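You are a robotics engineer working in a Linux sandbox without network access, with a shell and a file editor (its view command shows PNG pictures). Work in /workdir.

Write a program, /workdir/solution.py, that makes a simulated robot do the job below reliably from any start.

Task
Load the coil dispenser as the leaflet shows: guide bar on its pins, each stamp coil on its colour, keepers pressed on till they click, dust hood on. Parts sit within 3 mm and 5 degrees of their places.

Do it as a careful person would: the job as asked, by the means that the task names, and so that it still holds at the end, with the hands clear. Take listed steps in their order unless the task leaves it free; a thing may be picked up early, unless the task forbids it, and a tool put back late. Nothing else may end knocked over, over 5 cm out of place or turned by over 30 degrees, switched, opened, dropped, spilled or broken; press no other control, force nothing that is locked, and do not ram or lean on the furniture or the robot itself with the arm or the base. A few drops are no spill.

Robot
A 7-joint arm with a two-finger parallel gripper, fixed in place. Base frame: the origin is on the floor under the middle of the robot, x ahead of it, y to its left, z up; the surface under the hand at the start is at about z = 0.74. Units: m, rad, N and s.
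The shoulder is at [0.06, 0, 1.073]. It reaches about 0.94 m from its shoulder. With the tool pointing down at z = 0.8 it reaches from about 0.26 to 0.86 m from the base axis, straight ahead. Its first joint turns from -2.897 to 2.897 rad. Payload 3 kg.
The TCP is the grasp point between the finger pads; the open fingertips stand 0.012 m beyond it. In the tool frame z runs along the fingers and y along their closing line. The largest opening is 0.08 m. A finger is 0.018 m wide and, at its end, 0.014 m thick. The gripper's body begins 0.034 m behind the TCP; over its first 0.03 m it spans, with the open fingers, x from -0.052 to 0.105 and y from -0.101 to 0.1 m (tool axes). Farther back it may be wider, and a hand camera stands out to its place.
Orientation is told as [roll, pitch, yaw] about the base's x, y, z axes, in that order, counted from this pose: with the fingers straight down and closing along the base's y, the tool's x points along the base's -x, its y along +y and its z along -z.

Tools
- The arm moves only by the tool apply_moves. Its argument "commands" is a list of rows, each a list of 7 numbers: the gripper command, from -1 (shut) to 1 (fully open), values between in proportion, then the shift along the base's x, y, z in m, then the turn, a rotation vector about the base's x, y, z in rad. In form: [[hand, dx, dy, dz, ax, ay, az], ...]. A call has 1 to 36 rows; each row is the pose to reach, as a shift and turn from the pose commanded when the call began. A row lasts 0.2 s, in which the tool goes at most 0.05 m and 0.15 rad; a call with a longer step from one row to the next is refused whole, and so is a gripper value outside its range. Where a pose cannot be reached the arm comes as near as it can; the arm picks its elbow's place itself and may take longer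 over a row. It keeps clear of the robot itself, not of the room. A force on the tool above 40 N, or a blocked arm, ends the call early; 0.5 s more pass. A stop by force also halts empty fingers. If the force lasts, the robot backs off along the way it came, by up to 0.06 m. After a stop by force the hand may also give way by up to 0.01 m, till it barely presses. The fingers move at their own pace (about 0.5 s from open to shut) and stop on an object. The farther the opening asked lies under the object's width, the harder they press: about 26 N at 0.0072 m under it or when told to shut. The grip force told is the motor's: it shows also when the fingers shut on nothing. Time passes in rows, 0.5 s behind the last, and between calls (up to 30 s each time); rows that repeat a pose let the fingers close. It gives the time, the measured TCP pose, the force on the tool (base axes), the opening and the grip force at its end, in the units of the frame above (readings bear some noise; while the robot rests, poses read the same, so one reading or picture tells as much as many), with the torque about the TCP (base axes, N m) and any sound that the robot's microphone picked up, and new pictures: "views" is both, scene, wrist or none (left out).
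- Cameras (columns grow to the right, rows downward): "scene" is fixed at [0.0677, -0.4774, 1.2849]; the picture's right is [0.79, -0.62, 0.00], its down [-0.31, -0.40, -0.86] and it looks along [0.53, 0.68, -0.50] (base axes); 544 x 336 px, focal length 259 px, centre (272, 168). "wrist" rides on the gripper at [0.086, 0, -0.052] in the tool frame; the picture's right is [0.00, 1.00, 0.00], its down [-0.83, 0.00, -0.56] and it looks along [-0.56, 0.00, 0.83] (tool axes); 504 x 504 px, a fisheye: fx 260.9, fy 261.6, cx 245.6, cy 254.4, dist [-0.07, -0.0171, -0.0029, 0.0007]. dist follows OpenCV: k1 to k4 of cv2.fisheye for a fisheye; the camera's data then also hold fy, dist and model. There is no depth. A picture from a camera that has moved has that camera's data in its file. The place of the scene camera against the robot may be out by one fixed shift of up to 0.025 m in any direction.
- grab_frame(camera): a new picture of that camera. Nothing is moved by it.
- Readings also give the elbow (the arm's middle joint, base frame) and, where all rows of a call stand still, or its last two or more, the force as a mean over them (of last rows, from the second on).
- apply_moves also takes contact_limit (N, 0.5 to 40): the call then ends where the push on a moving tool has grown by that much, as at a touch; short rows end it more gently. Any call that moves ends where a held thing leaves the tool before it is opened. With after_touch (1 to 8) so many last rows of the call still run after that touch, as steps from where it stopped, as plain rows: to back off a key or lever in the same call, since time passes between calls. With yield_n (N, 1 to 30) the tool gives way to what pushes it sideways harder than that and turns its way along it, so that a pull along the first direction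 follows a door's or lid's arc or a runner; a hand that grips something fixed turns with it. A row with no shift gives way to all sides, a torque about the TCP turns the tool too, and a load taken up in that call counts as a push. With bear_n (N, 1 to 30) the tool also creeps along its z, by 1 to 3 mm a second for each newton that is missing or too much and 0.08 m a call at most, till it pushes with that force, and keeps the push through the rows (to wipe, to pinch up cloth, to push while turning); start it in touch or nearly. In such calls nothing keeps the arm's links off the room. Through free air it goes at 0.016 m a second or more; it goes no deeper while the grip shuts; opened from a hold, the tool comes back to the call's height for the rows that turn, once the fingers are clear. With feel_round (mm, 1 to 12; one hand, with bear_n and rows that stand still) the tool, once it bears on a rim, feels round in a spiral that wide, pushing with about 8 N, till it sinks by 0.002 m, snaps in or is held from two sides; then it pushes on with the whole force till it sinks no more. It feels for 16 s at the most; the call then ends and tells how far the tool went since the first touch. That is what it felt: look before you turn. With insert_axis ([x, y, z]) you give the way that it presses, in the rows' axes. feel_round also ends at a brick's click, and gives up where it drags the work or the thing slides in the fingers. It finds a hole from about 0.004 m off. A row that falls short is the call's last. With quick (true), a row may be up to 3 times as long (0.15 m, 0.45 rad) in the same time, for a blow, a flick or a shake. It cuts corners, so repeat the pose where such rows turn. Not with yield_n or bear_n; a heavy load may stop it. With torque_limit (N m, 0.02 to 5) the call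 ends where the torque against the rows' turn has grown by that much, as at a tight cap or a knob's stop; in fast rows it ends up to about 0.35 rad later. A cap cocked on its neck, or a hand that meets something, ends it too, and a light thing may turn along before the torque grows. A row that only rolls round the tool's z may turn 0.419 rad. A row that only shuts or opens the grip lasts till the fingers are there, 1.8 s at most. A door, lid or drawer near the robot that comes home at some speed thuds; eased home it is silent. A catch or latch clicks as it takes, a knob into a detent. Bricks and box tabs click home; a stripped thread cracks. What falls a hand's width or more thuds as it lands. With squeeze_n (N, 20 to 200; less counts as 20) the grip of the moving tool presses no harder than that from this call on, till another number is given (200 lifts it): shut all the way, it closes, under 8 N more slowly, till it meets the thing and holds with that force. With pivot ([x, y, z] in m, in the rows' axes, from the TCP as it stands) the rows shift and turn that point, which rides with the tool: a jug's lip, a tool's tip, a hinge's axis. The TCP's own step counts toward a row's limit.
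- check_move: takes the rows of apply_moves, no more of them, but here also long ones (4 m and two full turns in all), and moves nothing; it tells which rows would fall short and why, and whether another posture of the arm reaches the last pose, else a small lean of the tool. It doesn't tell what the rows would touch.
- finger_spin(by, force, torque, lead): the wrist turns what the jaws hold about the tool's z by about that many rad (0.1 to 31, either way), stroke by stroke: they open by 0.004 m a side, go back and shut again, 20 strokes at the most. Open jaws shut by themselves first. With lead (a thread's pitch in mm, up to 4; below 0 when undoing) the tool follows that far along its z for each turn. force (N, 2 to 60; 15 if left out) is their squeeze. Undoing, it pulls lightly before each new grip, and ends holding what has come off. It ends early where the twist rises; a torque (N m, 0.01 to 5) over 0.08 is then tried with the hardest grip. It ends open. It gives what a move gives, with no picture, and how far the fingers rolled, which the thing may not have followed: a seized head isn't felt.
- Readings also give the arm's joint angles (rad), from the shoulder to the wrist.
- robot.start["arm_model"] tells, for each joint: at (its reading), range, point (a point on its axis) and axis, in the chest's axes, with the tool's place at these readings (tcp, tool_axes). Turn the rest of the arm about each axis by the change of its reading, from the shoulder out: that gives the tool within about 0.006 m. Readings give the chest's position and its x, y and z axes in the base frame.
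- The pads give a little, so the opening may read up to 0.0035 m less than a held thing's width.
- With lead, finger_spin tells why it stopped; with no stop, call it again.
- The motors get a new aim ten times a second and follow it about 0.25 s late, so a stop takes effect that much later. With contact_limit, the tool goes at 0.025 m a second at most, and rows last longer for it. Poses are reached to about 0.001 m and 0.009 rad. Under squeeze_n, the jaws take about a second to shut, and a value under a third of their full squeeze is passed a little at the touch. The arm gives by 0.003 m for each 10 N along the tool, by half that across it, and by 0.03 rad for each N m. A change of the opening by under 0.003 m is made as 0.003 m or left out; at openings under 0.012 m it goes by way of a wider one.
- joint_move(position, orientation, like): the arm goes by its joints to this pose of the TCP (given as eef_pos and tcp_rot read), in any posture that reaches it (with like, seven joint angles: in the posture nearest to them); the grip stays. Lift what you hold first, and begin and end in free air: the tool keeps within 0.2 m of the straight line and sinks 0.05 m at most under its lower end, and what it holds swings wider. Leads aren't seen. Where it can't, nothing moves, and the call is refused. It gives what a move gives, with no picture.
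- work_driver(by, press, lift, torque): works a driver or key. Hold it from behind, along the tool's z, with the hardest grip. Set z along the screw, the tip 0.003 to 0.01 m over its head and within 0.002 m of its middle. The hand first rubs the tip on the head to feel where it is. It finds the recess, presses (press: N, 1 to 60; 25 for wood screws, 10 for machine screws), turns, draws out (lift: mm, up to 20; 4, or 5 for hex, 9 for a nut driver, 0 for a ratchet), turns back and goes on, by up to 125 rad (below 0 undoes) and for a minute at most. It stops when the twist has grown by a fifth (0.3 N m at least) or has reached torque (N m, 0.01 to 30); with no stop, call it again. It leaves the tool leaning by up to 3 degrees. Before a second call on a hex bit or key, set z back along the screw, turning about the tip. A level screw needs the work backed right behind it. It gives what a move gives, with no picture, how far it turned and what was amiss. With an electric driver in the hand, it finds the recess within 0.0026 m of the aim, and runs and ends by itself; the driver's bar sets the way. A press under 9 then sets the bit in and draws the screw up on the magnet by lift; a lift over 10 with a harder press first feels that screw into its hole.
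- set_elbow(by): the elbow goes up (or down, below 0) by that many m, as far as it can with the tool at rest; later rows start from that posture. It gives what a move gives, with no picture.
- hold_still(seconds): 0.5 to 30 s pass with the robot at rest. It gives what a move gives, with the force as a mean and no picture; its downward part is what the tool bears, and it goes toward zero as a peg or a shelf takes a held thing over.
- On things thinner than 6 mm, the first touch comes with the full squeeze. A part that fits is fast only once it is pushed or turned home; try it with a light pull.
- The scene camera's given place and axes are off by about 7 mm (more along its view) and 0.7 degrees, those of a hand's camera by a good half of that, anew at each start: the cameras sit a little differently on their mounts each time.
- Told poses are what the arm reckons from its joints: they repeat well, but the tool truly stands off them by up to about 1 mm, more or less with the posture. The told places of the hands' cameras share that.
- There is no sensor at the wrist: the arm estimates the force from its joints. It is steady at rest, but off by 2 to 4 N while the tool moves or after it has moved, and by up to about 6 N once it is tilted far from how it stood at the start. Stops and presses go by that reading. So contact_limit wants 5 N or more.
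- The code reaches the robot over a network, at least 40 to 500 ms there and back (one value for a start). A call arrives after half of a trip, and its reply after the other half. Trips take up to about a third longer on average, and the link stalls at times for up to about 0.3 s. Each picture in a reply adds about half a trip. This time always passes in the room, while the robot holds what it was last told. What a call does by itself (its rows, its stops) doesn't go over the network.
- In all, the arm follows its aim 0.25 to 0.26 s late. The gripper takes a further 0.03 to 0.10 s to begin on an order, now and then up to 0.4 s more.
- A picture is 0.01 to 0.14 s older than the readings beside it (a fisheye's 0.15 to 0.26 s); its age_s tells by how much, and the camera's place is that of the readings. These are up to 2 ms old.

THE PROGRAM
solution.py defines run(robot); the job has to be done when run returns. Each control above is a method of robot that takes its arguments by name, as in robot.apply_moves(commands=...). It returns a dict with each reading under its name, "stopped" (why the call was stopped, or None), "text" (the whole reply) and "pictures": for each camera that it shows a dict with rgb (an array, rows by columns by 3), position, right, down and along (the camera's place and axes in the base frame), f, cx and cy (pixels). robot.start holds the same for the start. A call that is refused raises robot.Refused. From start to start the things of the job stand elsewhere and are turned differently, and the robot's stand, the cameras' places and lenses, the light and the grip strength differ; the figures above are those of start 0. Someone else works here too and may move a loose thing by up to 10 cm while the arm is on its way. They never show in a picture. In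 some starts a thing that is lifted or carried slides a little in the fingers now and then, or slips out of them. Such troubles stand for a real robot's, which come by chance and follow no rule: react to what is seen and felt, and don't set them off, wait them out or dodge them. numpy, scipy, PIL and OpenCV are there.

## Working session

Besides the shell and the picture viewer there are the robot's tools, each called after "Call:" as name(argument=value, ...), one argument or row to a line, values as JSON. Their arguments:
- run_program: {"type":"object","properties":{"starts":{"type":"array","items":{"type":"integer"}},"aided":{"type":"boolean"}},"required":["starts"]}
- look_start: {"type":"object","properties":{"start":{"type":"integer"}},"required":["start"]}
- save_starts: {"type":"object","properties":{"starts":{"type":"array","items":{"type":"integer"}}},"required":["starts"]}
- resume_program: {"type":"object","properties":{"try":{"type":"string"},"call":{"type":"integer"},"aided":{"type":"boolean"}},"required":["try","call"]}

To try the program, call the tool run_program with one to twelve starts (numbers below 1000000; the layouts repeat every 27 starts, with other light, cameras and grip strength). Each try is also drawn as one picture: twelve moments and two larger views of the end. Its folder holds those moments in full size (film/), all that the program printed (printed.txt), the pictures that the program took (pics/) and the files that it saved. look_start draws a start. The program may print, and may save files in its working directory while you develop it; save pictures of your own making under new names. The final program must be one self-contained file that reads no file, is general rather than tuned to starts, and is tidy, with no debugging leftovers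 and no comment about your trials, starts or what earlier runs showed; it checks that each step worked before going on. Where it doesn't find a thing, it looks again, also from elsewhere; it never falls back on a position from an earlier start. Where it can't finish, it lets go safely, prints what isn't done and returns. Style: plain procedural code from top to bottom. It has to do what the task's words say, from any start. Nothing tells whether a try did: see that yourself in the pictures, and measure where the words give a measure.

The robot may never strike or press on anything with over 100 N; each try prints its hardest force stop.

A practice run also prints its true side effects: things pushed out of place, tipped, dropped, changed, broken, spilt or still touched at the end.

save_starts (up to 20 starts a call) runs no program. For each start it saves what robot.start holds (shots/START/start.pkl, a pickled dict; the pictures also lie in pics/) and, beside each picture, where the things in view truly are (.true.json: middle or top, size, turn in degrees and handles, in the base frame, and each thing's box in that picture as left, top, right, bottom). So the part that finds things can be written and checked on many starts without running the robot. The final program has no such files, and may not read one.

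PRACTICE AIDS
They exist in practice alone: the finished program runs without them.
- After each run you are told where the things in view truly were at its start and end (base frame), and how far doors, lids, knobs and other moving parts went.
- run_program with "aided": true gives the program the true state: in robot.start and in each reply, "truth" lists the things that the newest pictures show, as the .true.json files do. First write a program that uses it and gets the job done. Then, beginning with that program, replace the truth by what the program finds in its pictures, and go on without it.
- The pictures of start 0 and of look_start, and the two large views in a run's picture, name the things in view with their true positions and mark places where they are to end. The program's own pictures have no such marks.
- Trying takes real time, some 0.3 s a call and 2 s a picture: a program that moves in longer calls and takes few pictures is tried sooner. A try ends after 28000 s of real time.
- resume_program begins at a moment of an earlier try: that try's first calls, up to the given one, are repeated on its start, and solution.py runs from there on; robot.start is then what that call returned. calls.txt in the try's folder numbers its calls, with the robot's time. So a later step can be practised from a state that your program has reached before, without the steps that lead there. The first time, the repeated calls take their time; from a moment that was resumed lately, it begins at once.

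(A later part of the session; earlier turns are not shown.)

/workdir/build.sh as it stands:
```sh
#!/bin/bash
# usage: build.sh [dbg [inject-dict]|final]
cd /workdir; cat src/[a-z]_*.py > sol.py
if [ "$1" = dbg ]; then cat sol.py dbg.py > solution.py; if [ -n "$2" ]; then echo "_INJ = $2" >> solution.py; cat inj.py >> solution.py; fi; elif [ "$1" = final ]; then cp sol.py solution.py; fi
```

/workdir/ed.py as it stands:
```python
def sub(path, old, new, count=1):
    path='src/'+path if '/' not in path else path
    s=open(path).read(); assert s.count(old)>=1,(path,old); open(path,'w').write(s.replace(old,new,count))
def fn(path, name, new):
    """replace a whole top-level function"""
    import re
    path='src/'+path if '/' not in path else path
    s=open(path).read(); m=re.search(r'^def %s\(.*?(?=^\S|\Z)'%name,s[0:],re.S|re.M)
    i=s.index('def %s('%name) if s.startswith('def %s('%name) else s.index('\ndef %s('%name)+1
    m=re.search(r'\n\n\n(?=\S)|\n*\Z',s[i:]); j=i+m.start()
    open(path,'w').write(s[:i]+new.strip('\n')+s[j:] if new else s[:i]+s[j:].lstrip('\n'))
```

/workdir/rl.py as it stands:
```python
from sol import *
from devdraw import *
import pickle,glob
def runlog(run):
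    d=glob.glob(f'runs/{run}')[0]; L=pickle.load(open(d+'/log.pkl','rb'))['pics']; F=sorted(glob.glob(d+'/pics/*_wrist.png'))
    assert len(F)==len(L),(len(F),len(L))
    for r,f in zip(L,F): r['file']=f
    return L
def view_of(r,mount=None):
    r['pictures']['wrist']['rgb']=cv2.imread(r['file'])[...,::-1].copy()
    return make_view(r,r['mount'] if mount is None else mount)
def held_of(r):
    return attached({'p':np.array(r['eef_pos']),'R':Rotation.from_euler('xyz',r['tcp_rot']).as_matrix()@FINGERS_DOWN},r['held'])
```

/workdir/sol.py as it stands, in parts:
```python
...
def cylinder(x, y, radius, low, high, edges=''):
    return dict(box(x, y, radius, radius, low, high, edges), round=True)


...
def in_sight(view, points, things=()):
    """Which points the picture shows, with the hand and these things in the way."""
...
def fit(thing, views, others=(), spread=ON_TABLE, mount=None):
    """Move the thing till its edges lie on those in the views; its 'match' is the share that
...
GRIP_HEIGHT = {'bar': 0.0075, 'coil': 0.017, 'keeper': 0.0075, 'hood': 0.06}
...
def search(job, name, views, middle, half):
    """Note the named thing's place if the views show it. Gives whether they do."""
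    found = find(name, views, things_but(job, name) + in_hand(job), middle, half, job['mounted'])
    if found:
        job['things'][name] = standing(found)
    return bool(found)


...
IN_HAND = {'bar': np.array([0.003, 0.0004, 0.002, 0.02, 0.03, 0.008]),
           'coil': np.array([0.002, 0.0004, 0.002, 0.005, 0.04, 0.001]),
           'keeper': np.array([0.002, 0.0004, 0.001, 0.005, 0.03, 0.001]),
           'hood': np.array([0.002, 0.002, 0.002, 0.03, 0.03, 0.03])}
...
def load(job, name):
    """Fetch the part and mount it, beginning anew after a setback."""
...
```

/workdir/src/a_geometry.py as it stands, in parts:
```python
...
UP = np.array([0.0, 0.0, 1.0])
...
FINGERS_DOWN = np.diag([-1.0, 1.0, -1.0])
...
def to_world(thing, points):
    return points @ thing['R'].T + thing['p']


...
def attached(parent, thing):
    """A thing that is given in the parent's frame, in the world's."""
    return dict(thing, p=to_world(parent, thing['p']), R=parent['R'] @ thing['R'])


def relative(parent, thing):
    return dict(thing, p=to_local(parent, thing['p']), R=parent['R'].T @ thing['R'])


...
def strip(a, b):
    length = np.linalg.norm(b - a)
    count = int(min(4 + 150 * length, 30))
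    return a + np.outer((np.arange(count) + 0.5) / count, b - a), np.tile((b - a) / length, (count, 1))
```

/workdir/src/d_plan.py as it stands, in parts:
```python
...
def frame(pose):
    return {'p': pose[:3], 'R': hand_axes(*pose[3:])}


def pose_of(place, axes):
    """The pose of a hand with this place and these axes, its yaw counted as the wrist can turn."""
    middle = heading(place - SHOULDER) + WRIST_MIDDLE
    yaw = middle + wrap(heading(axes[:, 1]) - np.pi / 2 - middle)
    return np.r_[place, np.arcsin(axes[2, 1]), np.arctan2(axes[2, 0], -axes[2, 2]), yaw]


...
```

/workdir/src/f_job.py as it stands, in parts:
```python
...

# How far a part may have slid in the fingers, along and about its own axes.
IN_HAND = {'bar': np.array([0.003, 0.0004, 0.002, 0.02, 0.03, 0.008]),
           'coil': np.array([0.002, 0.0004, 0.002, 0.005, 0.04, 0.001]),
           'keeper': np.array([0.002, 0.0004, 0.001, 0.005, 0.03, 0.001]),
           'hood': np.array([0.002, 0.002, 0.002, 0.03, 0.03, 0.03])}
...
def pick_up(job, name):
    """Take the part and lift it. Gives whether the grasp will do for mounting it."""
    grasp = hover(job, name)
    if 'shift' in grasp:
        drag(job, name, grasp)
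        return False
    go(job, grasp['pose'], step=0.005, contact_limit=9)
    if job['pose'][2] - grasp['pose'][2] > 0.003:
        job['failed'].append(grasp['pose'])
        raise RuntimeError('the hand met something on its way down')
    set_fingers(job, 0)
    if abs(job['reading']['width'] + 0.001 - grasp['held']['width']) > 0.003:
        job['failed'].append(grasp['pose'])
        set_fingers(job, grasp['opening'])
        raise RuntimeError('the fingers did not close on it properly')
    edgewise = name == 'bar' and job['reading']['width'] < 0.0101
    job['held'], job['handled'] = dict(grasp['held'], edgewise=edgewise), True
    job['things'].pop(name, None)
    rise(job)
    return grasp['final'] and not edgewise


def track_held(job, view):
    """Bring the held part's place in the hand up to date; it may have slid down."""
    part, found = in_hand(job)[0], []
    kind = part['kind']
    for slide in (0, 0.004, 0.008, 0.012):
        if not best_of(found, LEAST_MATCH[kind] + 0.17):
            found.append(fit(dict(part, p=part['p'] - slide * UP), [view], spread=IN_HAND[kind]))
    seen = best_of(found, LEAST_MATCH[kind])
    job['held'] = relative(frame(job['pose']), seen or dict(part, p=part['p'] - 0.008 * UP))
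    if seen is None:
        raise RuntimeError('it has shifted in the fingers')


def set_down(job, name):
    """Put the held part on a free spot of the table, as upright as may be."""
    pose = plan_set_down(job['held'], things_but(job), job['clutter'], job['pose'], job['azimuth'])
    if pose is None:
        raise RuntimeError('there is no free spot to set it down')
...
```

View /workdir/v/a.png

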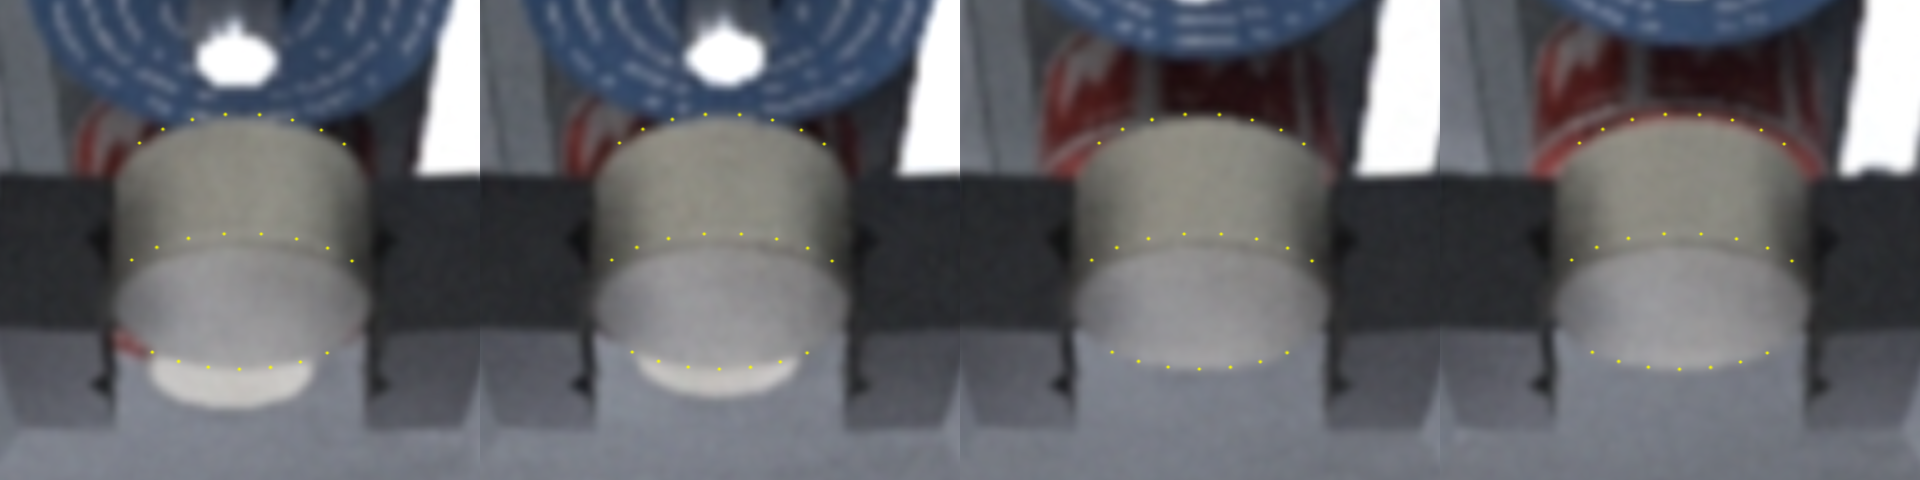

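```bash
cd /workdir && cat > t_held2.py <<'EOF'
from rl import *
import sys
rows=[]
for d in sorted(glob.glob('runs/02[5-8]_start*')):
    try: L=runlog(d[5:])
    except Exception as e: print(d,e); continue
    prev=None
    for i,r in enumerate(L):
        h=r['held']
        if not h: prev=None; continue
        if prev is None: anchor=h; first=True
        else: first=False
        prev=h
        hand={'p':np.array(r['eef_pos']),'R':Rotation.from_euler('xyz',r['tcp_rot']).as_matrix()@FINGERS_DOWN}
        if hand['R'][2,2]>-0.99: continue
        v=view_of(r); part=attached(hand,anchor); out=[]
        for s in (0,0.004,0.008,0.012):
            f=fit(dict(part,p=part['p']-s*UP),[v],spread=IN_HAND[part['kind']])
            g=relative(hand,f); gp=GRIP_HEIGHT[part['kind']]*UP
            dd=to_world(g,gp)-to_world(anchor,gp)
            out.append([f['match'],f['points'],*(1000*dd),np.degrees(np.linalg.norm(Rotation.from_matrix(g['R']@anchor['R'].T).as_rotvec()))])
        rows.append((d[5:],i,first,part['kind'],np.array(out)))
        r['pictures']['wrist'].pop('rgb')
pickle.dump(rows,open('held2.pkl','wb'))
EOF
OMP_NUM_THREADS=1 python t_held2.py; cat > t_tmp.py <<'EOF'
import pickle,numpy as np
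np.set_printoptions(precision=2,suppress=True,linewidth=200)
R=pickle.load(open('held2.pkl','rb'))
for k in ('bar','coil','keeper','hood'):
    A=np.array([r[4] for r in R if r[3]==k]); print(k,len(A))
    print(' slide0 match pct',np.percentile(A[:,0,0],[0,2,10,50,90]),'dx',np.percentile(A[:,0,2],[0,2,10,50,90,98,100]),'dz',np.percentile(A[:,0,4],[0,2,10,50,90,98,100]))
for r in R:
    A=r[4]; b=np.argmax(A[:,0])
    if (abs(A[b,4]-A[0,4])>1.5 or abs(A[b,4])>1.8): print(r[:4],' | '.join('m%.2f x%.1f y%.1f z%.1f a%.0f'%tuple(a[[0,2,3,4,5]]) for a in A))
EOF
python t_tmp.py
```

```text
bar 42
 slide0 match pct [0.82 0.82 0.84 0.88 0.93] dx [-1.57 -1.5  -0.71 -0.06  2.02  3.31  3.43] dz [-1.2  -0.94 -0.69 -0.3   0.15  0.93  1.45]
coil 121
 slide0 match pct [0.48 0.52 0.88 0.91 0.94] dx [-2.16 -1.29 -0.88 -0.32  0.22  1.1   2.02] dz [-1.64 -0.96 -0.39  0.05  0.54  2.32  7.06]
keeper 163
 slide0 match pct [0.6  0.67 0.74 0.82 0.87] dx [-1.83 -1.38 -1.04 -0.41  0.39  0.86  1.52] dz [-1.25 -0.77 -0.39  0.21  0.64  0.89  0.96]
hood 38
 slide0 match pct [0.69 0.69 0.73 0.78 0.81] dx [-0.93 -0.87 -0.82 -0.35  0.15  0.39  0.51] dz [-0.28 -0.27  0.1   0.55  0.97  6.6   6.64]
('025_start109', 26, True, 'keeper') m0.81 x-0.2 y0.1 z0.2 a2 | m0.85 x-2.6 y0.1 z2.4 a1 | m0.52 x3.2 y-0.1 z8.9 a0 | m0.54 x0.1 y-0.3 z11.8 a0
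('025_start109', 27, False, 'keeper') m0.83 x-0.6 y0.2 z0.4 a2 | m0.85 x-2.9 y0.1 z2.5 a1 | m0.65 x3.2 y0.0 z8.8 a0 | m0.59 x3.2 y-0.2 z12.7 a0
('025_start109', 31, True, 'keeper') m0.75 x-0.2 y0.1 z0.7 a1 | m0.85 x-2.1 y0.1 z2.3 a1 | m0.55 x3.9 y0.2 z8.8 a0 | m0.53 x0.4 y0.2 z11.8 a1
('025_start109', 33, True, 'hood') m0.81 x-0.0 y0.3 z6.6 a1 | m0.81 x-0.0 y0.3 z6.6 a1 | m0.81 x-0.0 y0.3 z6.7 a1 | m0.62 x1.1 y2.3 z11.4 a1
('025_start109', 34, False, 'hood') m0.80 x0.0 y0.2 z6.6 a1 | m0.80 x0.0 y0.2 z6.6 a1 | m0.80 x0.0 y0.2 z6.6 a1 | m0.80 x0.0 y0.2 z6.6 a1
('025_start110', 28, True, 'keeper') m0.83 x-1.3 y0.1 z-0.3 a1 | m0.91 x-4.0 y0.1 z1.8 a2 | m0.57 x2.2 y0.3 z8.3 a1 | m0.54 x-1.5 y0.2 z12.0 a1
('025_start110', 29, False, 'keeper') m0.82 x-1.5 y0.2 z-0.0 a0 | m0.86 x-3.9 y0.2 z1.8 a2 | m0.60 x2.0 y0.1 z8.8 a0 | m0.66 x-0.9 y0.1 z11.6 a1
('025_start111', 35, True, 'keeper') m0.84 x-0.2 y0.2 z0.8 a1 | m0.87 x-2.4 y0.2 z2.2 a1 | m0.56 x3.7 y0.1 z9.1 a1 | m0.59 x0.5 y0.1 z12.4 a2
('025_start113', 24, True, 'coil') m0.55 x1.3 y-0.1 z-1.1 a3 | m0.88 x-0.3 y-0.2 z10.2 a1 | m0.89 x-0.4 y-0.2 z10.4 a1 | m0.89 x-0.5 y-0.2 z10.5 a1
('025_start113', 25, False, 'coil') m0.52 x0.2 y-0.2 z-0.4 a3 | m0.87 x-0.2 y-0.2 z10.2 a1 | m0.88 x-0.4 y-0.2 z10.4 a1 | m0.88 x-0.5 y-0.2 z10.5 a1
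('025_start113', 26, False, 'coil') m0.52 x-0.0 y0.7 z-0.0 a2 | m0.87 x-0.3 y-0.1 z10.3 a1 | m0.88 x-0.4 y-0.2 z10.4 a1 | m0.88 x-0.6 y-0.2 z10.5 a1
('025_start113', 27, False, 'coil') m0.49 x-2.2 y0.0 z0.2 a0 | m0.87 x-0.3 y-0.1 z10.2 a2 | m0.87 x-0.4 y-0.2 z10.3 a2 | m0.88 x-0.6 y-0.2 z10.5 a2
('025_start113', 28, False, 'coil') m0.48 x-1.6 y-0.3 z-0.1 a1 | m0.82 x-0.3 y-0.1 z10.1 a3 | m0.82 x-0.5 y-0.1 z10.3 a3 | m0.83 x-0.6 y-0.2 z10.4 a3
('025_start113', 29, False, 'coil') m0.52 x0.9 y-0.0 z7.1 a1 | m0.58 x-0.4 y-0.5 z8.7 a3 | m0.82 x1.2 y-0.0 z8.6 a6 | m0.64 x-1.1 y-0.5 z9.6 a3
('025_start113', 44, False, 'keeper') m0.84 x-0.1 y0.0 z0.2 a2 | m0.85 x-2.4 y-0.1 z2.1 a0 | m0.57 x3.3 y0.0 z8.8 a0 | m0.59 x2.6 y0.4 z13.3 a0
('025_start113', 46, True, 'keeper') m0.83 x0.2 y-0.1 z0.6 a2 | m0.87 x-2.0 y-0.1 z2.5 a1 | m0.51 x3.8 y0.1 z9.0 a1 | m0.57 x2.2 y0.3 z12.8 a1
('025_start114', 33, True, 'keeper') m0.76 x-0.0 y0.0 z0.3 a1 | m0.81 x-2.3 y-0.0 z2.0 a0 | m0.50 x3.4 y0.2 z8.8 a1 | m0.48 x1.0 y0.3 z12.4 a1
('025_start115', 17, True, 'coil') m0.77 x2.0 y0.3 z-1.6 a1 | m0.90 x-0.9 y0.3 z0.1 a0 | m0.69 x-4.6 y0.2 z7.7 a4 | m0.66 x-6.2 y-0.2 z9.5 a4
('025_start115', 18, False, 'coil') m0.80 x1.9 y0.3 z-1.6 a1 | m0.87 x-0.9 y0.3 z0.1 a0 | m0.68 x-4.5 y0.3 z7.6 a3 | m0.62 x-6.8 y0.1 z10.3 a5
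('025_start116', 29, True, 'keeper') m0.86 x-1.3 y0.0 z0.8 a0 | m0.93 x-3.2 y-0.1 z2.1 a1 | m0.48 x3.6 y-0.1 z8.8 a0 | m0.51 x1.8 y0.1 z13.1 a1
('025_start116', 31, True, 'keeper') m0.77 x0.3 y0.1 z0.1 a1 | m0.83 x-2.8 y0.1 z2.6 a1 | m0.62 x3.2 y-0.0 z9.4 a1 | m0.64 x0.5 y-0.1 z12.1 a1
('025_start116', 33, True, 'keeper') m0.72 x1.5 y0.0 z-0.4 a0 | m0.75 x-1.6 y-0.1 z2.2 a1 | m0.60 x4.6 y-0.1 z9.2 a0 | m0.64 x1.6 y-0.3 z12.3 a2
('026_start111', 36, True, 'keeper') m0.60 x0.1 y0.0 z0.6 a1 | m0.66 x-2.8 y0.2 z2.5 a0 | m0.50 x3.4 y0.1 z9.1 a1 | m0.44 x0.2 y-0.1 z12.2 a1
('026_start111', 41, False, 'keeper') m0.74 x0.5 y0.1 z-0.2 a0 | m0.78 x-2.5 y0.2 z2.3 a0 | m0.57 x3.2 y-0.1 z9.4 a1 | m0.62 x0.1 y-0.0 z12.1 a1
('026_start111', 43, True, 'keeper') m0.66 x0.6 y0.2 z-0.4 a1 | m0.77 x-2.4 y0.1 z2.0 a0 | m0.62 x3.3 y-0.0 z9.2 a1 | m0.65 x0.3 y0.3 z12.1 a1
('026_start112', 27, True, 'keeper') m0.76 x-0.5 y-0.1 z0.4 a1 | m0.80 x-3.0 y0.1 z2.5 a1 | m0.34 x2.3 y-0.3 z8.8 a1 | m0.45 x-0.7 y-0.1 z12.0 a1
('026_start112', 29, True, 'keeper') m0.86 x-0.4 y0.0 z0.6 a2 | m0.89 x-2.7 y0.1 z2.6 a1 | m0.52 x3.5 y0.1 z8.8 a0 | m0.58 x0.2 y0.2 z11.7 a1
('026_start113', 39, True, 'keeper') m0.74 x0.4 y-0.1 z0.3 a1 | m0.83 x-2.0 y-0.1 z2.3 a0 | m0.52 x3.6 y0.0 z9.0 a0 | m0.50 x-0.1 y-0.2 z12.3 a1
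('026_start113', 52, True, 'keeper') m0.84 x-1.1 y-0.0 z0.8 a1 | m0.91 x-3.1 y-0.1 z2.4 a0 | m0.46 x2.7 y0.2 z8.8 a1 | m0.47 x-0.3 y0.0 z11.9 a0
('026_start113', 53, False, 'keeper') m0.84 x-0.9 y-0.0 z0.7 a1 | m0.87 x-2.9 y-0.1 z2.3 a1 | m0.46 x2.3 y0.2 z8.8 a2 | m0.51 x0.1 y0.2 z11.8 a0
('026_start115', 29, True, 'keeper') m0.72 x0.2 y0.1 z0.6 a2 | m0.76 x-1.8 y0.1 z2.2 a0 | m0.51 x3.1 y0.1 z9.2 a2 | m0.49 x0.3 y0.1 z12.2 a1
('026_start122', 32, True, 'keeper') m0.81 x-0.5 y0.0 z0.1 a2 | m0.82 x-3.1 y0.0 z2.3 a1 | m0.52 x2.4 y-0.1 z9.2 a1 | m0.63 x-0.6 y0.1 z12.2 a0
('026_start122', 33, False, 'keeper') m0.81 x-0.4 y0.0 z-0.0 a2 | m0.82 x-3.0 y0.0 z2.2 a1 | m0.59 x2.6 y-0.1 z9.3 a0 | m0.64 x-0.3 y0.1 z11.9 a0
('026_start122', 35, True, 'keeper') m0.78 x0.5 y-0.0 z-0.8 a1 | m0.84 x-3.1 y-0.0 z2.6 a1 | m0.58 x3.1 y0.0 z8.5 a2 | m0.69 x-0.3 y0.1 z12.1 a0
('026_start122', 36, False, 'keeper') m0.71 x-0.3 y-0.0 z0.3 a1 | m0.76 x-3.6 y0.1 z3.2 a0 | m0.56 x3.3 y0.1 z8.4 a2 | m0.66 x-0.1 y0.1 z12.0 a0
('026_start124', 42, True, 'keeper') m0.71 x-0.5 y0.2 z0.3 a1 | m0.71 x-3.1 y0.0 z2.2 a0 | m0.50 x2.7 y-0.0 z8.7 a2 | m0.46 x-0.3 y0.2 z11.9 a1
('027_start118', 29, True, 'keeper') m0.88 x-1.0 y0.2 z0.4 a2 | m0.94 x-3.4 y0.1 z2.3 a1 | m0.58 x3.1 y0.0 z8.6 a1 | m0.64 x-1.2 y0.3 z12.6 a1
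('027_start120', 36, True, 'keeper') m0.85 x0.3 y-0.0 z0.7 a1 | m0.85 x-2.3 y-0.2 z2.8 a1 | m0.59 x3.8 y-0.1 z9.1 a1 | m0.63 x0.4 y0.1 z12.6 a0
('027_start120', 40, False, 'keeper') m0.82 x-1.1 y-0.1 z0.3 a2 | m0.84 x-3.1 y-0.0 z1.9 a1 | m0.65 x2.7 y0.0 z9.0 a0 | m0.65 x-1.0 y-0.2 z11.9 a0
('027_start123', 31, True, 'keeper') m0.77 x0.4 y-0.1 z-0.3 a1 | m0.81 x-3.0 y0.1 z3.3 a1 | m0.44 x2.9 y-0.2 z8.8 a1 | m0.45 x-0.3 y0.1 z12.1 a1
('027_start125', 38, True, 'keeper') m0.73 x-1.1 y0.0 z0.2 a1 | m0.76 x-3.8 y0.1 z2.2 a2 | m0.55 x1.9 y-0.0 z8.9 a1 | m0.67 x-1.0 y-0.1 z11.8 a1
('027_start125', 43, False, 'keeper') m0.82 x-0.5 y-0.1 z0.6 a1 | m0.87 x-2.5 y0.1 z2.2 a1 | m0.65 x3.0 y-0.0 z9.2 a1 | m0.61 x0.1 y-0.1 z12.1 a1
('027_start126', 28, True, 'keeper') m0.76 x-0.8 y0.1 z0.4 a1 | m0.77 x-2.7 y0.1 z1.9 a1 | m0.53 x2.7 y-0.1 z8.9 a1 | m0.56 x-0.7 y-0.0 z12.3 a0
('027_start127', 20, True, 'coil') m0.90 x0.1 y0.1 z3.2 a1 | m0.89 x-0.1 y0.0 z3.3 a1 | m0.80 x-2.0 y0.1 z4.5 a2 | m0.74 x-5.4 y-0.2 z12.7 a4
('027_start127', 21, False, 'coil') m0.89 x0.0 y0.0 z3.3 a1 | m0.90 x-0.1 y0.0 z3.3 a1 | m0.90 x-0.2 y0.0 z3.5 a1 | m0.74 x-5.4 y-0.2 z12.8 a4
('028_start129', 37, True, 'keeper') m0.62 x-0.6 y-0.0 z0.5 a0 | m0.67 x-3.6 y0.0 z2.5 a0 | m0.52 x2.6 y-0.0 z9.2 a0 | m0.54 x-0.2 y-0.1 z11.8 a0
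('028_start129', 38, False, 'keeper') m0.67 x-1.0 y-0.0 z0.4 a2 | m0.68 x-3.6 y-0.0 z2.6 a1 | m0.49 x2.4 y0.0 z8.9 a1 | m0.53 x-0.1 y-0.1 z11.8 a1
('028_start131', 31, False, 'keeper') m0.72 x0.4 y-0.1 z0.9 a2 | m0.79 x-1.8 y-0.0 z2.9 a1 | m0.55 x3.7 y-0.1 z8.9 a1 | m0.51 x0.8 y-0.1 z12.0 a0
('028_start132', 25, True, 'keeper') m0.75 x-0.4 y-0.1 z0.5 a1 | m0.83 x-2.5 y-0.1 z2.5 a2 | m0.54 x3.2 y0.2 z9.0 a0 | m0.50 x-0.8 y-0.0 z12.0 a1
('028_start132', 28, False, 'keeper') m0.85 x-0.5 y0.1 z0.9 a2 | m0.88 x-2.6 y0.1 z2.9 a1 | m0.58 x2.9 y-0.1 z8.8 a1 | m0.65 x-0.3 y0.0 z12.2 a1
('028_start133', 34, True, 'keeper') m0.80 x0.2 y-0.1 z0.1 a2 | m0.85 x-2.6 y-0.0 z2.7 a1 | m0.55 x2.5 y-0.1 z9.5 a1 | m0.61 x0.0 y-0.0 z11.8 a1
('028_start134', 27, True, 'keeper') m0.81 x-0.6 y0.0 z0.7 a2 | m0.82 x-2.6 y0.0 z2.3 a1 | m0.61 x3.0 y-0.0 z8.8 a1 | m0.69 x-0.1 y-0.3 z12.2 a1
('028_start134', 28, False, 'keeper') m0.81 x-0.5 y0.1 z0.6 a1 | m0.83 x-2.3 y-0.0 z2.0 a1 | m0.58 x3.3 y0.2 z8.7 a1 | m0.70 x0.3 y0.1 z12.0 a1
('028_start136', 26, True, 'keeper') m0.78 x-0.7 y0.1 z0.5 a2 | m0.90 x-2.8 y0.2 z2.2 a1 | m0.51 x2.5 y0.2 z9.1 a1 | m0.54 x-0.2 y0.2 z11.7 a0
('028_start136', 27, False, 'keeper') m0.84 x-1.0 y0.1 z0.6 a2 | m0.86 x-3.1 y0.1 z2.4 a1 | m0.54 x2.9 y0.2 z8.8 a0 | m0.52 x-0.5 y0.1 z11.8 a1
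('028_start136', 30, False, 'keeper') m0.88 x-0.7 y0.2 z0.7 a3 | m0.91 x-3.1 y0.3 z2.7 a0 | m0.66 x3.5 y-0.1 z8.5 a1 | m0.64 x-0.0 y0.3 z12.2 a1
('028_start136', 32, True, 'keeper') m0.81 x-0.5 y0.1 z0.5 a2 | m0.89 x-2.7 y0.0 z2.4 a1 | m0.52 x2.4 y0.1 z9.3 a1 | m0.54 x-0.7 y-0.2 z11.9 a1
('028_start141', 33, True, 'keeper') m0.84 x-1.0 y0.0 z0.3 a2 | m0.84 x-3.2 y0.1 z1.9 a0 | m0.68 x3.0 y-0.0 z8.8 a0 | m0.59 x-0.4 y0.0 z11.8 a1
('028_start141', 34, False, 'keeper') m0.75 x-0.8 y0.1 z0.1 a1 | m0.76 x-3.0 y-0.0 z1.8 a1 | m0.62 x2.7 y-0.1 z8.8 a1 | m0.68 x-0.1 y-0.1 z12.0 a2
('028_start143', 31, True, 'keeper') m0.86 x-0.5 y0.1 z0.2 a2 | m0.88 x-2.8 y0.0 z2.3 a1 | m0.62 x2.2 y0.0 z8.9 a2 | m0.63 x-0.5 y0.0 z12.1 a0
('028_start143', 32, False, 'keeper') m0.77 x-0.6 y0.0 z0.2 a2 | m0.78 x-2.7 y0.1 z2.0 a1 | m0.50 x2.3 y-0.1 z9.0 a1 | m0.57 x2.9 y-0.2 z12.4 a1
('028_start151', 38, True, 'keeper') m0.72 x-0.7 y0.1 z0.2 a1 | m0.74 x-3.1 y0.1 z2.0 a0 | m0.61 x3.1 y-0.1 z9.0 a0 | m0.60 x-0.9 y-0.3 z12.2 a0
('028_start151', 47, True, 'keeper') m0.75 x0.3 y0.0 z0.9 a1 | m0.79 x-2.1 y0.1 z2.7 a1 | m0.57 x4.0 y0.0 z9.4 a0 | m0.57 x0.9 y0.0 z12.4 a1
```

```bash
cd /workdir && cat > t_e.py <<'EOF'
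from ed import *
A,C,D,E,F='a_geometry.py','c_detect.py','d_plan.py','e_move.py','f_job.py'
sub(F,"""# How far a part may have slid in the fingers, along and about its own axes.
""","""# How far a part can slide down in the fingers, and how far it may sit off along and about its own axes.
MOST_SLIDE = {'bar': 0.005, 'coil': 0.014, 'keeper': 0.006, 'hood': 0.009}
""")
fn(F,'track_held','''
def track_held(job, view):
    """Bring the held part's place in the hand up to date. One view tells its distance poorly, so
    fits are doubted the farther they lie from where it was taken, above all sideways."""
    taken = attached(frame(job['pose']), job['taken'])
    kind, grip = taken['kind'], GRIP_HEIGHT[taken['kind']] * UP

    def worth(part):
        shift = 1000 * (to_world(part, grip) - to_world(taken, grip))
        return part['match'] - 0.02 * shift[:2] @ shift[:2] - 0.008 * abs(shift[2])

    seeds = [dict(taken, p=taken['p'] - slide * UP) for slide in np.linspace(0, MOST_SLIDE[kind], 4)]
    seen = max(filter(is_sound, [fit(seed, [view], spread=IN_HAND[kind]) for seed in seeds]), key=worth, default=None)
    job['held'] = relative(frame(job['pose']), seen or seeds[2])
    if seen is None:
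        raise RuntimeError('it has shifted in the fingers')
''')
sub(F,"""    job['held'], job['handled'] = dict(grasp['held'], edgewise=edgewise), True
""","""    job['held'] = job['taken'] = dict(grasp['held'], edgewise=edgewise)
    job['handled'] = True
""")
EOF
python t_e.py && ./build.sh dbg && cat > t_held3.py <<'EOF'
from rl import *
import sys
np.set_printoptions(precision=1,suppress=True,linewidth=200)
rows={}
for d in sorted(glob.glob('runs/02[6-8]_start*')):
    L=runlog(d[5:]); prev=None
    for i,r in enumerate(L):
        h=r['held']
        if not h: prev=None; continue
        if prev is not None: continue
        anchor=prev=h
        hand={'p':np.array(r['eef_pos']),'R':Rotation.from_euler('xyz',r['tcp_rot']).as_matrix()@FINGERS_DOWN}
        if hand['R'][2,2]>-0.99: continue
        v=view_of(r); k=h['kind']; gp=GRIP_HEIGHT[k]*UP; out=[]
        for s in (0,0.0015,0.003,0.005):
            job={'pose':pose_of(hand['p'],hand['R']),'taken':dict(anchor,p=anchor['p']-[0,0,s])}
            try: track_held(job,v); dd=1000*(to_world(job['held'],gp)-to_world(anchor,gp))
            except RuntimeError: dd=np.full(3,99.)
            out.append(dd)
        rows.setdefault(k,[]).append(out); r['pictures']['wrist'].pop('rgb')
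for k,A in rows.items():
    A=np.array(A); print(k,len(A))
    for j,s in enumerate((0,1.5,3,5)): print('  slide',s,'dx',np.percentile(A[:,j,0],[0,3,16,50,84,97,100]),'dz',np.percentile(A[:,j,2],[0,3,16,50,84,97,100]))
EOF
OMP_NUM_THREADS=1 python t_held3.py
```

```text
bar 29
  slide 0 dx [-1.5 -1.  -0.4  0.   0.7  3.2  3.4] dz [-1.2 -0.9 -0.7 -0.2 -0.   0.5  0.8]
  slide 1.5 dx [-1.4 -1.  -0.4 -0.1  0.7  3.2  3.4] dz [-1.2 -1.1 -0.8 -0.4 -0.1  0.5  0.8]
  slide 3 dx [-1.4 -1.  -0.3 -0.1  0.7  3.2  3.4] dz [-1.5 -1.3 -0.9 -0.4 -0.1  0.5  0.8]
  slide 5 dx [-1.4 -1.  -0.4 -0.1  0.7  3.2  3.4] dz [-2.3 -2.  -1.  -0.4 -0.1  0.5  0.8]
coil 87
  slide 0 dx [-1.5 -1.  -0.7 -0.3  0.   0.3  0.6] dz [-0.6 -0.5 -0.2  0.1  0.4  0.9  3.3]
  slide 1.5 dx [-1.4 -0.9 -0.7 -0.3  0.1  0.4  0.6] dz [-0.8 -0.5 -0.3  0.   0.4  0.9  3.1]
  slide 3 dx [-1.4 -0.9 -0.6 -0.3  0.1  0.4  0.6] dz [-0.8 -0.6 -0.3  0.   0.4  0.8  3.1]
  slide 5 dx [-1.3 -0.9 -0.6 -0.2  0.1  0.4  0.6] dz [-0.7 -0.6 -0.3 -0.   0.3  0.8  3. ]
keeper 88
  slide 0 dx [-1.8 -1.6 -1.  -0.5 -0.   0.5  1.3] dz [-0.8 -0.7 -0.1  0.3  0.8  1.5  1.9]
  slide 1.5 dx [-1.9 -1.5 -1.  -0.2  0.5  1.1  2.1] dz [-1.7 -1.3 -0.7  0.2  0.8  1.3  1.9]
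  slide 3 dx [-1.6 -1.4 -0.9 -0.2  0.5  1.   1.9] dz [-1.6 -1.4 -0.6 -0.1  0.8  1.2  1.5]
  slide 5 dx [-1.6 -1.3 -0.9 -0.2  0.4  1.2  1.9] dz [-1.5 -1.3 -0.6 -0.   0.8  1.2  1.5]
hood 29
  slide 0 dx [-0.9 -0.9 -0.7 -0.4  0.1  0.2  0.5] dz [-0.3 -0.2  0.3  0.5  0.7  0.9  1.1]
  slide 1.5 dx [-0.9 -0.8 -0.7 -0.3  0.1  0.2  0.5] dz [-0.2 -0.2  0.3  0.5  0.7  0.9  1. ]
  slide 3 dx [-0.9 -0.8 -0.7 -0.3  0.1  0.2  0.5] dz [-0.3 -0.2  0.3  0.5  0.7  0.9  1. ]
  slide 5 dx [-0.9 -0.8 -0.7 -0.3  0.1  0.2  0.5] dz [-0.3 -0.2  0.3  0.5  0.7  0.9  1.1]
```

```bash
cd /workdir; grep -c feel_round runs/02[6-8]_start*/log.txt | grep -v ':0'; echo SHORT; grep -c SHORT runs/02[6-8]_start*/log.txt | grep -v ':0'; echo errs; cat runs/02[6-8]_start*/log.txt | grep '!!' | sed 's/^ *//' | sort | uniq -c; cat > t_tmp.py <<'EOF'
import re,glob,numpy as np
np.set_printoptions(precision=2,suppress=True,linewidth=200)
res={};bs={};F=[]
for f in sorted(glob.glob('runs/02[6-8]_start*/log.txt')):
    L=open(f).read().split('\n'); 
    for i,l in enumerate(L):
        m=re.search(r'is_seated (.*)',l)
        if m:
            k=m.group(1).split()[-1]; blk=[]
            for x in L[i+1:i+30]:
                if len(x)-len(x.lstrip())<=len(l)-len(l.lstrip()): break
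                blk.append(x)
            fits=[x for x in blk if 'fit '+k in x]
            if len(fits)!=1: print(f,k,len(fits),[x.strip()[:90] for x in fits])
            if fits:
                mm=float(re.search(r' m(\d\.\d+)',fits[-1]).group(1)); d=np.array(re.search(r'd\[(.*?)\]',fits[-1]).group(1).split(),float)
                res.setdefault(k,[]).append((mm,np.linalg.norm(d)))
            for x in blk:
                if 'fit base' in x: bs.setdefault(k,[]).append(float(re.search(r' m(\d\.\d+)',x).group(1)))
        m=re.search(r'F\[(.*?)\]',l)
        if m and 'bear_n' not in l and 'bear_n' not in L[i-1]:
            v=np.linalg.norm(np.array(m.group(1).split(),float))
            if v>14: F.append((f[5:17],i+1,round(v)))
for k,v in res.items(): v=np.array(v); print(k,len(v),'match',np.percentile(v[:,0],[0,10,50]),'d',np.percentile(v[:,1],[50,90,100]),'base',np.percentile(bs[k],[0,10,50]))
print(F)
EOF
python t_tmp.py
```

```text
runs/026_start111/log.txt:1
runs/026_start122/log.txt:1
runs/026_start124/log.txt:1
runs/027_start128/log.txt:1
runs/028_start129/log.txt:2
runs/028_start136/log.txt:1
runs/028_start151/log.txt:1
SHORT
errs
      2 !! RuntimeError('it did not click')
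     27 !! RuntimeError('it slipped out of the fingers')
      6 !! RuntimeError('the fingers did not close on it properly')
bar 29 match [0.77 0.91 0.95] d [0.71 0.92 1.06] base [0.71 0.73 0.78]
coil 87 match [0.56 0.72 0.8 ] d [0.86 2.24 2.55] base [0.64 0.73 0.78]
hood 29 match [0.68 0.71 0.75] d [1.22 1.44 1.68] base [0.66 0.69 0.73]
[]
```

```bash
cd /workdir && for r in 026_start111 026_start122 026_start124 027_start128 028_start129 028_start136; do echo "== $r"; grep -n -B9 -A1 feel_round runs/$r/log.txt | grep -v track_held | sed -e 's/ q3 .*//' -e "s/{'views': 'wrist'}//" -e 's/  */ /g' | grep -v "1 rows ->" | cut -c1-150; done
```

```text
== 026_start111
347- fit keeper (682.2 -0.0 810.0) yaw 105.5 m0.63 n22 s0.34 d[-0.4 0.1 0.3] r[-0. 0.1 0. ] 
348- fit keeper (681.2 3.9 807.7) yaw 105.5 m0.47 n22 s0.34 d[ 3.6 -0. 1.9] r[-0. -0.4 0. ] 
349- fit keeper (682.6 -1.6 800.5) yaw 105.5 m0.29 n32 s0.34 d[-2. 0.1 -1.2] r[-0. -0.2 -0. ] 
350- fit keeper (681.7 1.1 797.9) yaw 105.5 m0.42 n34 s0.34 d[0.8 0.3 0.2] r[-0. -0.6 0. ] 
351- fit base (690.1 -57.6 739.5) yaw -74.3 m0.82 n287 s0.40 d[ 0. 0.2 -0.5] r[-0. -0. 0.] 
352- plan_seat red keeper: [683.2 -1.9 799.7 | 0.0 -0.5 105.7] (0.0s)
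354- #154 t386 6 rows {'contact_limit': 8} -> [683.2 -1.4 806.3 | -0.2 -0.5 105.5] err 8.1 F[-0.8 0.3 1.1] w20.8 stopped in row 6: the force on the to
355: #155 t389 8 rows {'bear_n': 10, 'feel_round': 4} -> [682.1 -0.8 798.8 | -0.2 -0.2 105.5] err 7.6 F[1.6 1.8 1.9] w20.8 stopped in row 8: it sank a
== 026_start122
363- plan_seat green keeper: [515.1 517.5 796.7 | -0.0 0.6 -45.8] (0.0s)
367- fit keeper (514.4 518.4 810.6) yaw -45.8 m0.72 n23 s0.29 d[-0.8 -0. 0.7] r[ 0. -0.5 0. ] 
368- fit base (560.8 481.8 739.8) yaw 134.2 m0.86 n221 s0.39 d[-0.1 0.1 -0.2] r[ 0. 0. -0.] 
369- plan_seat green keeper: [515.7 516.8 796.0 | -0.0 1.1 -45.8] (0.0s)
371- #156 t416 6 rows {'contact_limit': 8} -> [515.9 516.6 806.7 | -0.0 1.2 -45.8] err 12.2 F[ 0. -1.3 0.8] w20.9 stopped in row 5: the force on the t
372: #157 t421 8 rows {'bear_n': 10, 'feel_round': 4} -> [513.7 518.5 798.1 | 0.4 0.9 -45.7] err 9.1 F[-1. -1.9 0.1] w20.9 stopped in row 8: it sank a
== 026_start124
365- fit keeper (545.2 483.4 810.9) yaw 133.7 m0.69 n23 s0.32 d[-0.9 0.1 0.5] r[-0. 0.6 0. ] 
366- fit keeper (543.3 485.9 807.8) yaw 133.7 m0.43 n23 s0.32 d[ 2.3 -0.2 1.4] r[ 0. 0.5 -0. ] 
367- fit keeper (547.1 481.7 801.5) yaw 133.7 m0.50 n32 s0.32 d[-3.4 -0.1 -1. ] r[-0. -2.3 0. ] 
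368- fit keeper (544.9 483.8 798.1) yaw 133.7 m0.53 n34 s0.32 d[-0.4 0.1 -0.4] r[-0. -0.9 0. ] 
369- fit base (538.7 478.6 740.1) yaw -46.3 m0.75 n261 s0.40 d[-0.1 -0. 0.1] r[-0. -0. 0.1] 
370- plan_seat blue keeper: [546.8 482.1 798.8 | 0.0 -2.7 133.7] (0.0s)
372- #168 t437 6 rows {'contact_limit': 8} -> [547.5 481.8 807.1 | 0.2 -2.7 133.7] err 9.8 F[-1.5 2.4 0.8] w20.8 stopped in row 6: the force on the to
373: #169 t442 8 rows {'bear_n': 10, 'feel_round': 4} -> [544.4 484.1 799.0 | -0.3 -2.2 133.6] err 9.0 F[-1.7 1.2 2.1] w20.8 stopped in row 8: it sank
== 027_start128
237- plan_seat blue keeper: [642.1 -28.6 797.5 | 0.0 0.0 -8.5] (0.0s)
238- #114 t229 4 rows -> [642.0 -28.9 824.5 | 0.1 0.0 -8.2] err 0.4 F[ 0.2 -0.7 0.3] w21.0 
241- fit keeper (640.8 -28.4 810.8) yaw -8.2 m0.80 n23 s0.31 d[-1.3 0.1 0.8] r[-0. 0.1 0. ] 
242- fit base (641.0 -35.4 739.8) yaw -8.9 m0.75 n262 s0.35 d[-0.1 1.2 -0.2] r[ 0. 0. -0.4] 
243- plan_seat blue keeper: [643.4 -27.7 796.7 | 0.0 -0.1 -8.9] (0.0s)
245- #117 t233 6 rows {'contact_limit': 8} -> [644.1 -27.6 807.2 | 0.1 0.0 -8.7] err 12.0 F[-0.3 -0.6 1.3] w21.0 stopped in row 5: the force on the to
246: #118 t237 8 rows {'bear_n': 10, 'feel_round': 4} -> [642.3 -27.7 798.7 | 0.1 -0.1 -8.7] err 8.7 F[ 0.6 -0.9 -0.8] w21.0 stopped in row 8: it sank
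== 028_start129
289- fit keeper (440.7 488.2 810.3) yaw 101.6 m0.70 n23 s0.32 d[0.1 0. 0.1] r[-0. -0.7 -0. ] 
290- fit keeper (440.2 491.1 807.8) yaw 101.6 m0.54 n23 s0.32 d[ 3. -0. 1.5] r[ 0. 0.5 -0. ] 
291- fit keeper (441.4 485.0 800.8) yaw 101.6 m0.55 n33 s0.32 d[-3.2 -0. -1.4] r[ 0. 0.5 -0. ] 
292- fit keeper (440.8 488.0 798.3) yaw 101.6 m0.56 n33 s0.32 d[-0.2 -0.1 0. ] r[-0. 0.4 0. ] 
293- fit base (445.0 429.5 740.0) yaw -78.2 m0.82 n320 s0.37 d[-0.1 -0.1 0. ] r[-0. 0. 0.] 
294- plan_seat red keeper: [441.7 484.6 800.0 | 0.0 1.0 101.8] (0.0s)
296- #137 t294 6 rows {'contact_limit': 8} -> [441.2 485.4 806.3 | -0.1 1.0 102.1] err 7.9 F[-1.2 1.4 0.8] w21.0 stopped in row 6: the force on the to
297: #138 t298 8 rows {'bear_n': 10, 'feel_round': 4} -> [441.4 487.7 797.9 | -0.3 0.9 102.0] err 8.7 F[-1. 2.1 2. ] w21.0 stopped in row 8: it sank a
--
356- plan_seat green keeper: [464.3 375.0 798.1 | 0.0 -2.8 101.7] (0.0s)
360- fit keeper (464.2 374.4 810.3) yaw 101.9 m0.85 n21 s0.29 d[-0.8 0.1 0.4] r[-0. 0.8 -0. ] 
361- fit base (444.6 429.9 739.9) yaw -78.3 m0.83 n225 s0.37 d[ 0.2 -0.1 -0.1] r[-0. 0. -0.1] 
362- plan_seat green keeper: [464.3 375.3 797.7 | 0.0 -3.6 101.7] (0.0s)
364- #167 t339 6 rows {'contact_limit': 8} -> [464.9 374.5 805.8 | 0.2 -3.6 101.9] err 9.7 F[-0.5 0.2 -0.7] w20.6 stopped in row 6: the force on the t
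365: #168 t342 8 rows {'bear_n': 10, 'feel_round': 4} -> [464.4 373.9 798.3 | -0.1 -3.4 102.0] err 7.6 F[0.8 2.1 0.6] w20.6 stopped in row 8: it sank 
== 028_start136
289- plan_seat green keeper: [429.9 300.2 798.0 | 0.0 -2.5 47.2] (0.0s)
293- fit keeper (430.4 301.2 811.1) yaw 47.2 m0.80 n23 s0.34 d[-0.4 0.1 0.3] r[-0. 0.3 -0. ] 
294- fit base (464.3 349.1 739.8) yaw -132.8 m0.84 n221 s0.42 d[-0.4 0. -0.2] r[-0. -0. 0.] 
295- plan_seat green keeper: [430.5 300.6 797.7 | 0.0 -2.7 47.2] (0.0s)
297- #145 t307 6 rows {'contact_limit': 8} -> [430.7 301.1 806.8 | 0.2 -2.5 47.3] err 10.6 F[-0.8 1.2 2.6] w20.8 stopped in row 6: the force on the to
298: #146 t311 8 rows {'bear_n': 10, 'feel_round': 4} -> [429.7 299.3 798.4 | 0.1 -2.6 47.3] err 8.6 F[1.5 0.9 2.3] w20.8 stopped in row 8: it sank an
```

```bash
cd /workdir && python - <<'EOF'
from ed import *
sub('f_job.py',"'keeper': np.array([0.002, 0.0004, 0.001, 0.005, 0.03, 0.001])","'keeper': np.array([0.0012, 0.0004, 0.001, 0.005, 0.015, 0.001])")
EOF
./build.sh dbg; OMP_NUM_THREADS=1 python t_held3.py | grep -A4 keeper; cat inj.py
```

```text
keeper 88
  slide 0 dx [-2.1 -1.7 -1.2 -0.6 -0.1  0.3  0.8] dz [-1.2 -0.6 -0.1  0.4  1.2  1.9  2.4]
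  slide 1.5 dx [-2.3 -1.8 -1.2 -0.7 -0.   0.9  1.5] dz [-1.9 -1.5 -0.3  0.5  1.   2.1  2.5]
  slide 3 dx [-1.8 -1.7 -1.2 -0.5  0.2  1.6  1.9] dz [-2.7 -2.3 -0.5  0.5  1.   1.7  2.1]
  slide 5 dx [-1.7 -1.3 -1.1 -0.5  0.1  1.6  1.9] dz [-2.7 -2.1 -0.5  0.5  0.9  1.3  1.6]

_travel = travel; _dropped = set(); _rng = None; _cur = [None]
_load2 = load
def load(job, name):
    _cur[0] = name; return _load2(job, name)
def travel(job, goal):
    global _rng
    if _rng is None: _rng = np.random.default_rng(int(abs(job['robot'].start['pictures']['wrist']['rgb'].sum())))
    h = job['held']
    if h and _cur[0] not in _dropped and np.linalg.norm((goal[:3] - job['things']['base']['p'])[:2]) < 0.1:
        _dropped.add(_cur[0])
        if _rng.random() < _INJ.get(h['kind'], 0):
            tgt = goal + np.r_[_rng.normal(size=2) * 0.018, 0, _rng.normal(size=2) * 0.06, _rng.normal() * 0.3]
            mid = job['aim'] + _rng.uniform(0.6, 1) * (tgt - job['aim'])
            pre = mid + np.r_[0.03 * (job['aim'] - tgt)[:3] / np.linalg.norm((job['aim'] - tgt)[:3]), 0, 0, 0]
            _travel(job, pre)
            job['opening'] = GRIP_WIDTH[h['kind']] + 0.004
            _send(job, between(job['aim'], mid, 0.02, 0.13)[:3] + [mid] * 2); _L['n'] += 1
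            _log('INJECTED DROP ' + _cur[0]); set_fingers(job, 0)
    return _travel(job, goal)
_locate2 = locate
def locate(job, name):
    _n0 = [0]; lf = look_from
    def limited(job, stands):
        _n0[0] += 1
        if _n0[0] > _INJ.get('stands', 9): raise KeyError('dev stop: not found')
        return lf(job, stands)
    globals()['look_from'] = limited
    try: return _locate2(job, name)
    finally: globals()['look_from'] = lf
if 'parts' in _INJ:
    _load3 = load
    def load(job, name):
        if name in _INJ['parts']:
            for _ in range(_INJ.get('repeat', 1) - 1):
                try:
                    rise(job)
                    if job['held']: set_down(job, name)
                    untwist_arm(job); _cur[0] = name; _dropped.discard(name)
                    if pick_up(job, name): mount(job, name)
                except RuntimeError as e: print(name, e)
            return _load3(job, name)
        if _INJ.get('all'): return _load3(job, name)
        raise KeyError('dev stop')
```

```bash
cd /workdir && python - <<'EOF'
from ed import *
sub('f_job.py',"'keeper': np.array([0.0012, 0.0004, 0.001, 0.005, 0.015, 0.001])","'keeper': np.array([0.002, 0.0004, 0.001, 0.005, 0.015, 0.001])")
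EOF
./build.sh dbg; sed -i 's/v=view_of(r); k=h\[.kind.\];/k=h["kind"]\n        if k!="keeper": continue\n        v=view_of(r);/' t_held3.py; OMP_NUM_THREADS=1 python t_held3.py | grep -A4 keeper
```

```text
keeper 88
  slide 0 dx [-1.9 -1.7 -1.3 -0.7 -0.2  0.4  1.3] dz [-0.8 -0.6  0.   0.4  0.9  1.9  2.2]
  slide 1.5 dx [-2.  -1.7 -1.2 -0.7  0.1  1.4  2.1] dz [-2.1 -1.7 -0.5  0.6  0.9  1.6  2.1]
  slide 3 dx [-1.9 -1.7 -1.4 -0.6  0.3  2.   2.3] dz [-3.3 -2.7 -0.5  0.6  1.1  1.6  2.3]
  slide 5 dx [-1.8 -1.7 -1.3 -0.6  0.2  2.   2.3] dz [-3.3 -2.7 -0.5  0.6  1.1  1.4  1.7]
```

```bash
cd /workdir && cat > t_held4.py <<'EOF'
from rl import *
import sol
np.set_printoptions(precision=2,suppress=True,linewidth=200)
cases=[]; above=[]
for d in sorted(glob.glob('runs/02[7-8]_start*')):
    L=runlog(d[5:]); prev=None
    for i,r in enumerate(L):
        h=r['held']
        if not h: prev=None; continue
        if prev is not None: continue
        anchor=prev=h
        hand={'p':np.array(r['eef_pos']),'R':Rotation.from_euler('xyz',r['tcp_rot']).as_matrix()@FINGERS_DOWN}
        if hand['R'][2,2]>-0.99 or h['kind']!='keeper': continue
        v=view_of(r); v['image']=v['image'].astype(np.float32); cases.append((v,hand,anchor))
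M={'plain':[cylinder(0,0,11,0,12,'tfs')],
   'top10.4':[cylinder(0,0,11,0,12,'fs'),cylinder(0,0,10.4,12,12,'t')],
   'top10.7':[cylinder(0,0,11,0,12,'fs'),cylinder(0,0,10.7,12,12,'t')],
   'h12.6':[cylinder(0,0,11,0,12.6,'tfs')],
   'r10.6':[cylinder(0,0,10.6,0,12,'tfs')],
   'r10.6h12.4':[cylinder(0,0,10.6,0,12.4,'tfs')]}
for name,sol_ in M.items():
    out=[]
    for v,hand,anchor in cases:
        f=fit(dict(attached(hand,anchor),solids=sol_),[v],spread=np.array([0.002,0.0004,0.001,0.005,0.03,0.001])); g=relative(hand,f); gp=0.0075*UP
        out.append([f['match'],*(1000*(to_world(g,gp)-to_world(anchor,gp))),np.degrees(Rotation.from_matrix(g['R']@anchor['R'].T).as_rotvec()[1])])
    print(name,len(out),'mean',np.mean(out,0),'sd',np.std(out,0))
EOF
OMP_NUM_THREADS=1 python t_held4.py
```

```text
plain 67 mean [ 0.82 -0.43  0.02  0.24  1.44] sd [0.05 0.51 0.08 0.37 0.75]
top10.4 67 mean [ 0.86 -0.18  0.03 -0.03  0.31] sd [0.06 0.51 0.08 0.36 0.73]
top10.7 67 mean [ 0.85 -0.32  0.02  0.13  0.84] sd [0.05 0.52 0.07 0.34 0.78]
h12.6 67 mean [ 0.79 -0.71  0.02  0.65  1.32] sd [0.08 0.6  0.1  0.49 0.9 ]
r10.6 67 mean [ 0.83  0.3   0.01 -0.17  0.6 ] sd [0.05 0.47 0.06 0.36 0.73]
r10.6h12.4 67 mean [0.85 0.   0.02 0.28 0.8 ] sd [0.05 0.56 0.07 0.34 0.85]
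```

```bash
cd /workdir && cat > t_tmp.py <<'EOF'
from rl import *
np.set_printoptions(precision=2,suppress=True,linewidth=200)
M={'plain':[cylinder(0,0,11,0,12,'tfs')],'top10.4':[cylinder(0,0,11,0,12,'fs'),cylinder(0,0,10.4,12,12,'t')],'top10.6':[cylinder(0,0,11,0,12,'fs'),cylinder(0,0,10.6,12,12,'t')]}
out={k:[] for k in M}
for d in sorted(glob.glob('runs/028_start*')):
    L=runlog(d[5:])
    for i,r in enumerate(L):
        ks=[t for n,t in r['things'].items() if t['kind']=='keeper']
        if r['held'] or not ks or i>32: continue
        v=view_of(r)
        for t in ks:
            if in_sight(v,t['p'][None])[0] and np.linalg.norm(t['p']-v['camera']['p'])<0.3:
                F={k:fit(dict(t,solids=s),[v]) for k,s in M.items()}
                if F['plain']['match']>0.5:
                    for k in M: out[k].append([F[k]['match'],1000*np.linalg.norm(F[k]['p']-t['p']),np.linalg.norm(t['p']-v['camera']['p'])])
        r['pictures']['wrist'].pop('rgb')
for k,v in out.items(): v=np.array(v); print(k,len(v),v.mean(0),np.percentile(v[:,0],[2,10,50]),np.median(v[:,1]))
EOF
OMP_NUM_THREADS=1 python t_tmp.py
```

```text
plain 226 [0.86 0.74 0.22] [0.68 0.8  0.86] 0.6334620222714707
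top10.4 226 [0.85 0.77 0.22] [0.71 0.77 0.85] 0.6941019487256943
top10.6 226 [0.87 0.76 0.22] [0.74 0.8  0.88] 0.6914501846535192
```

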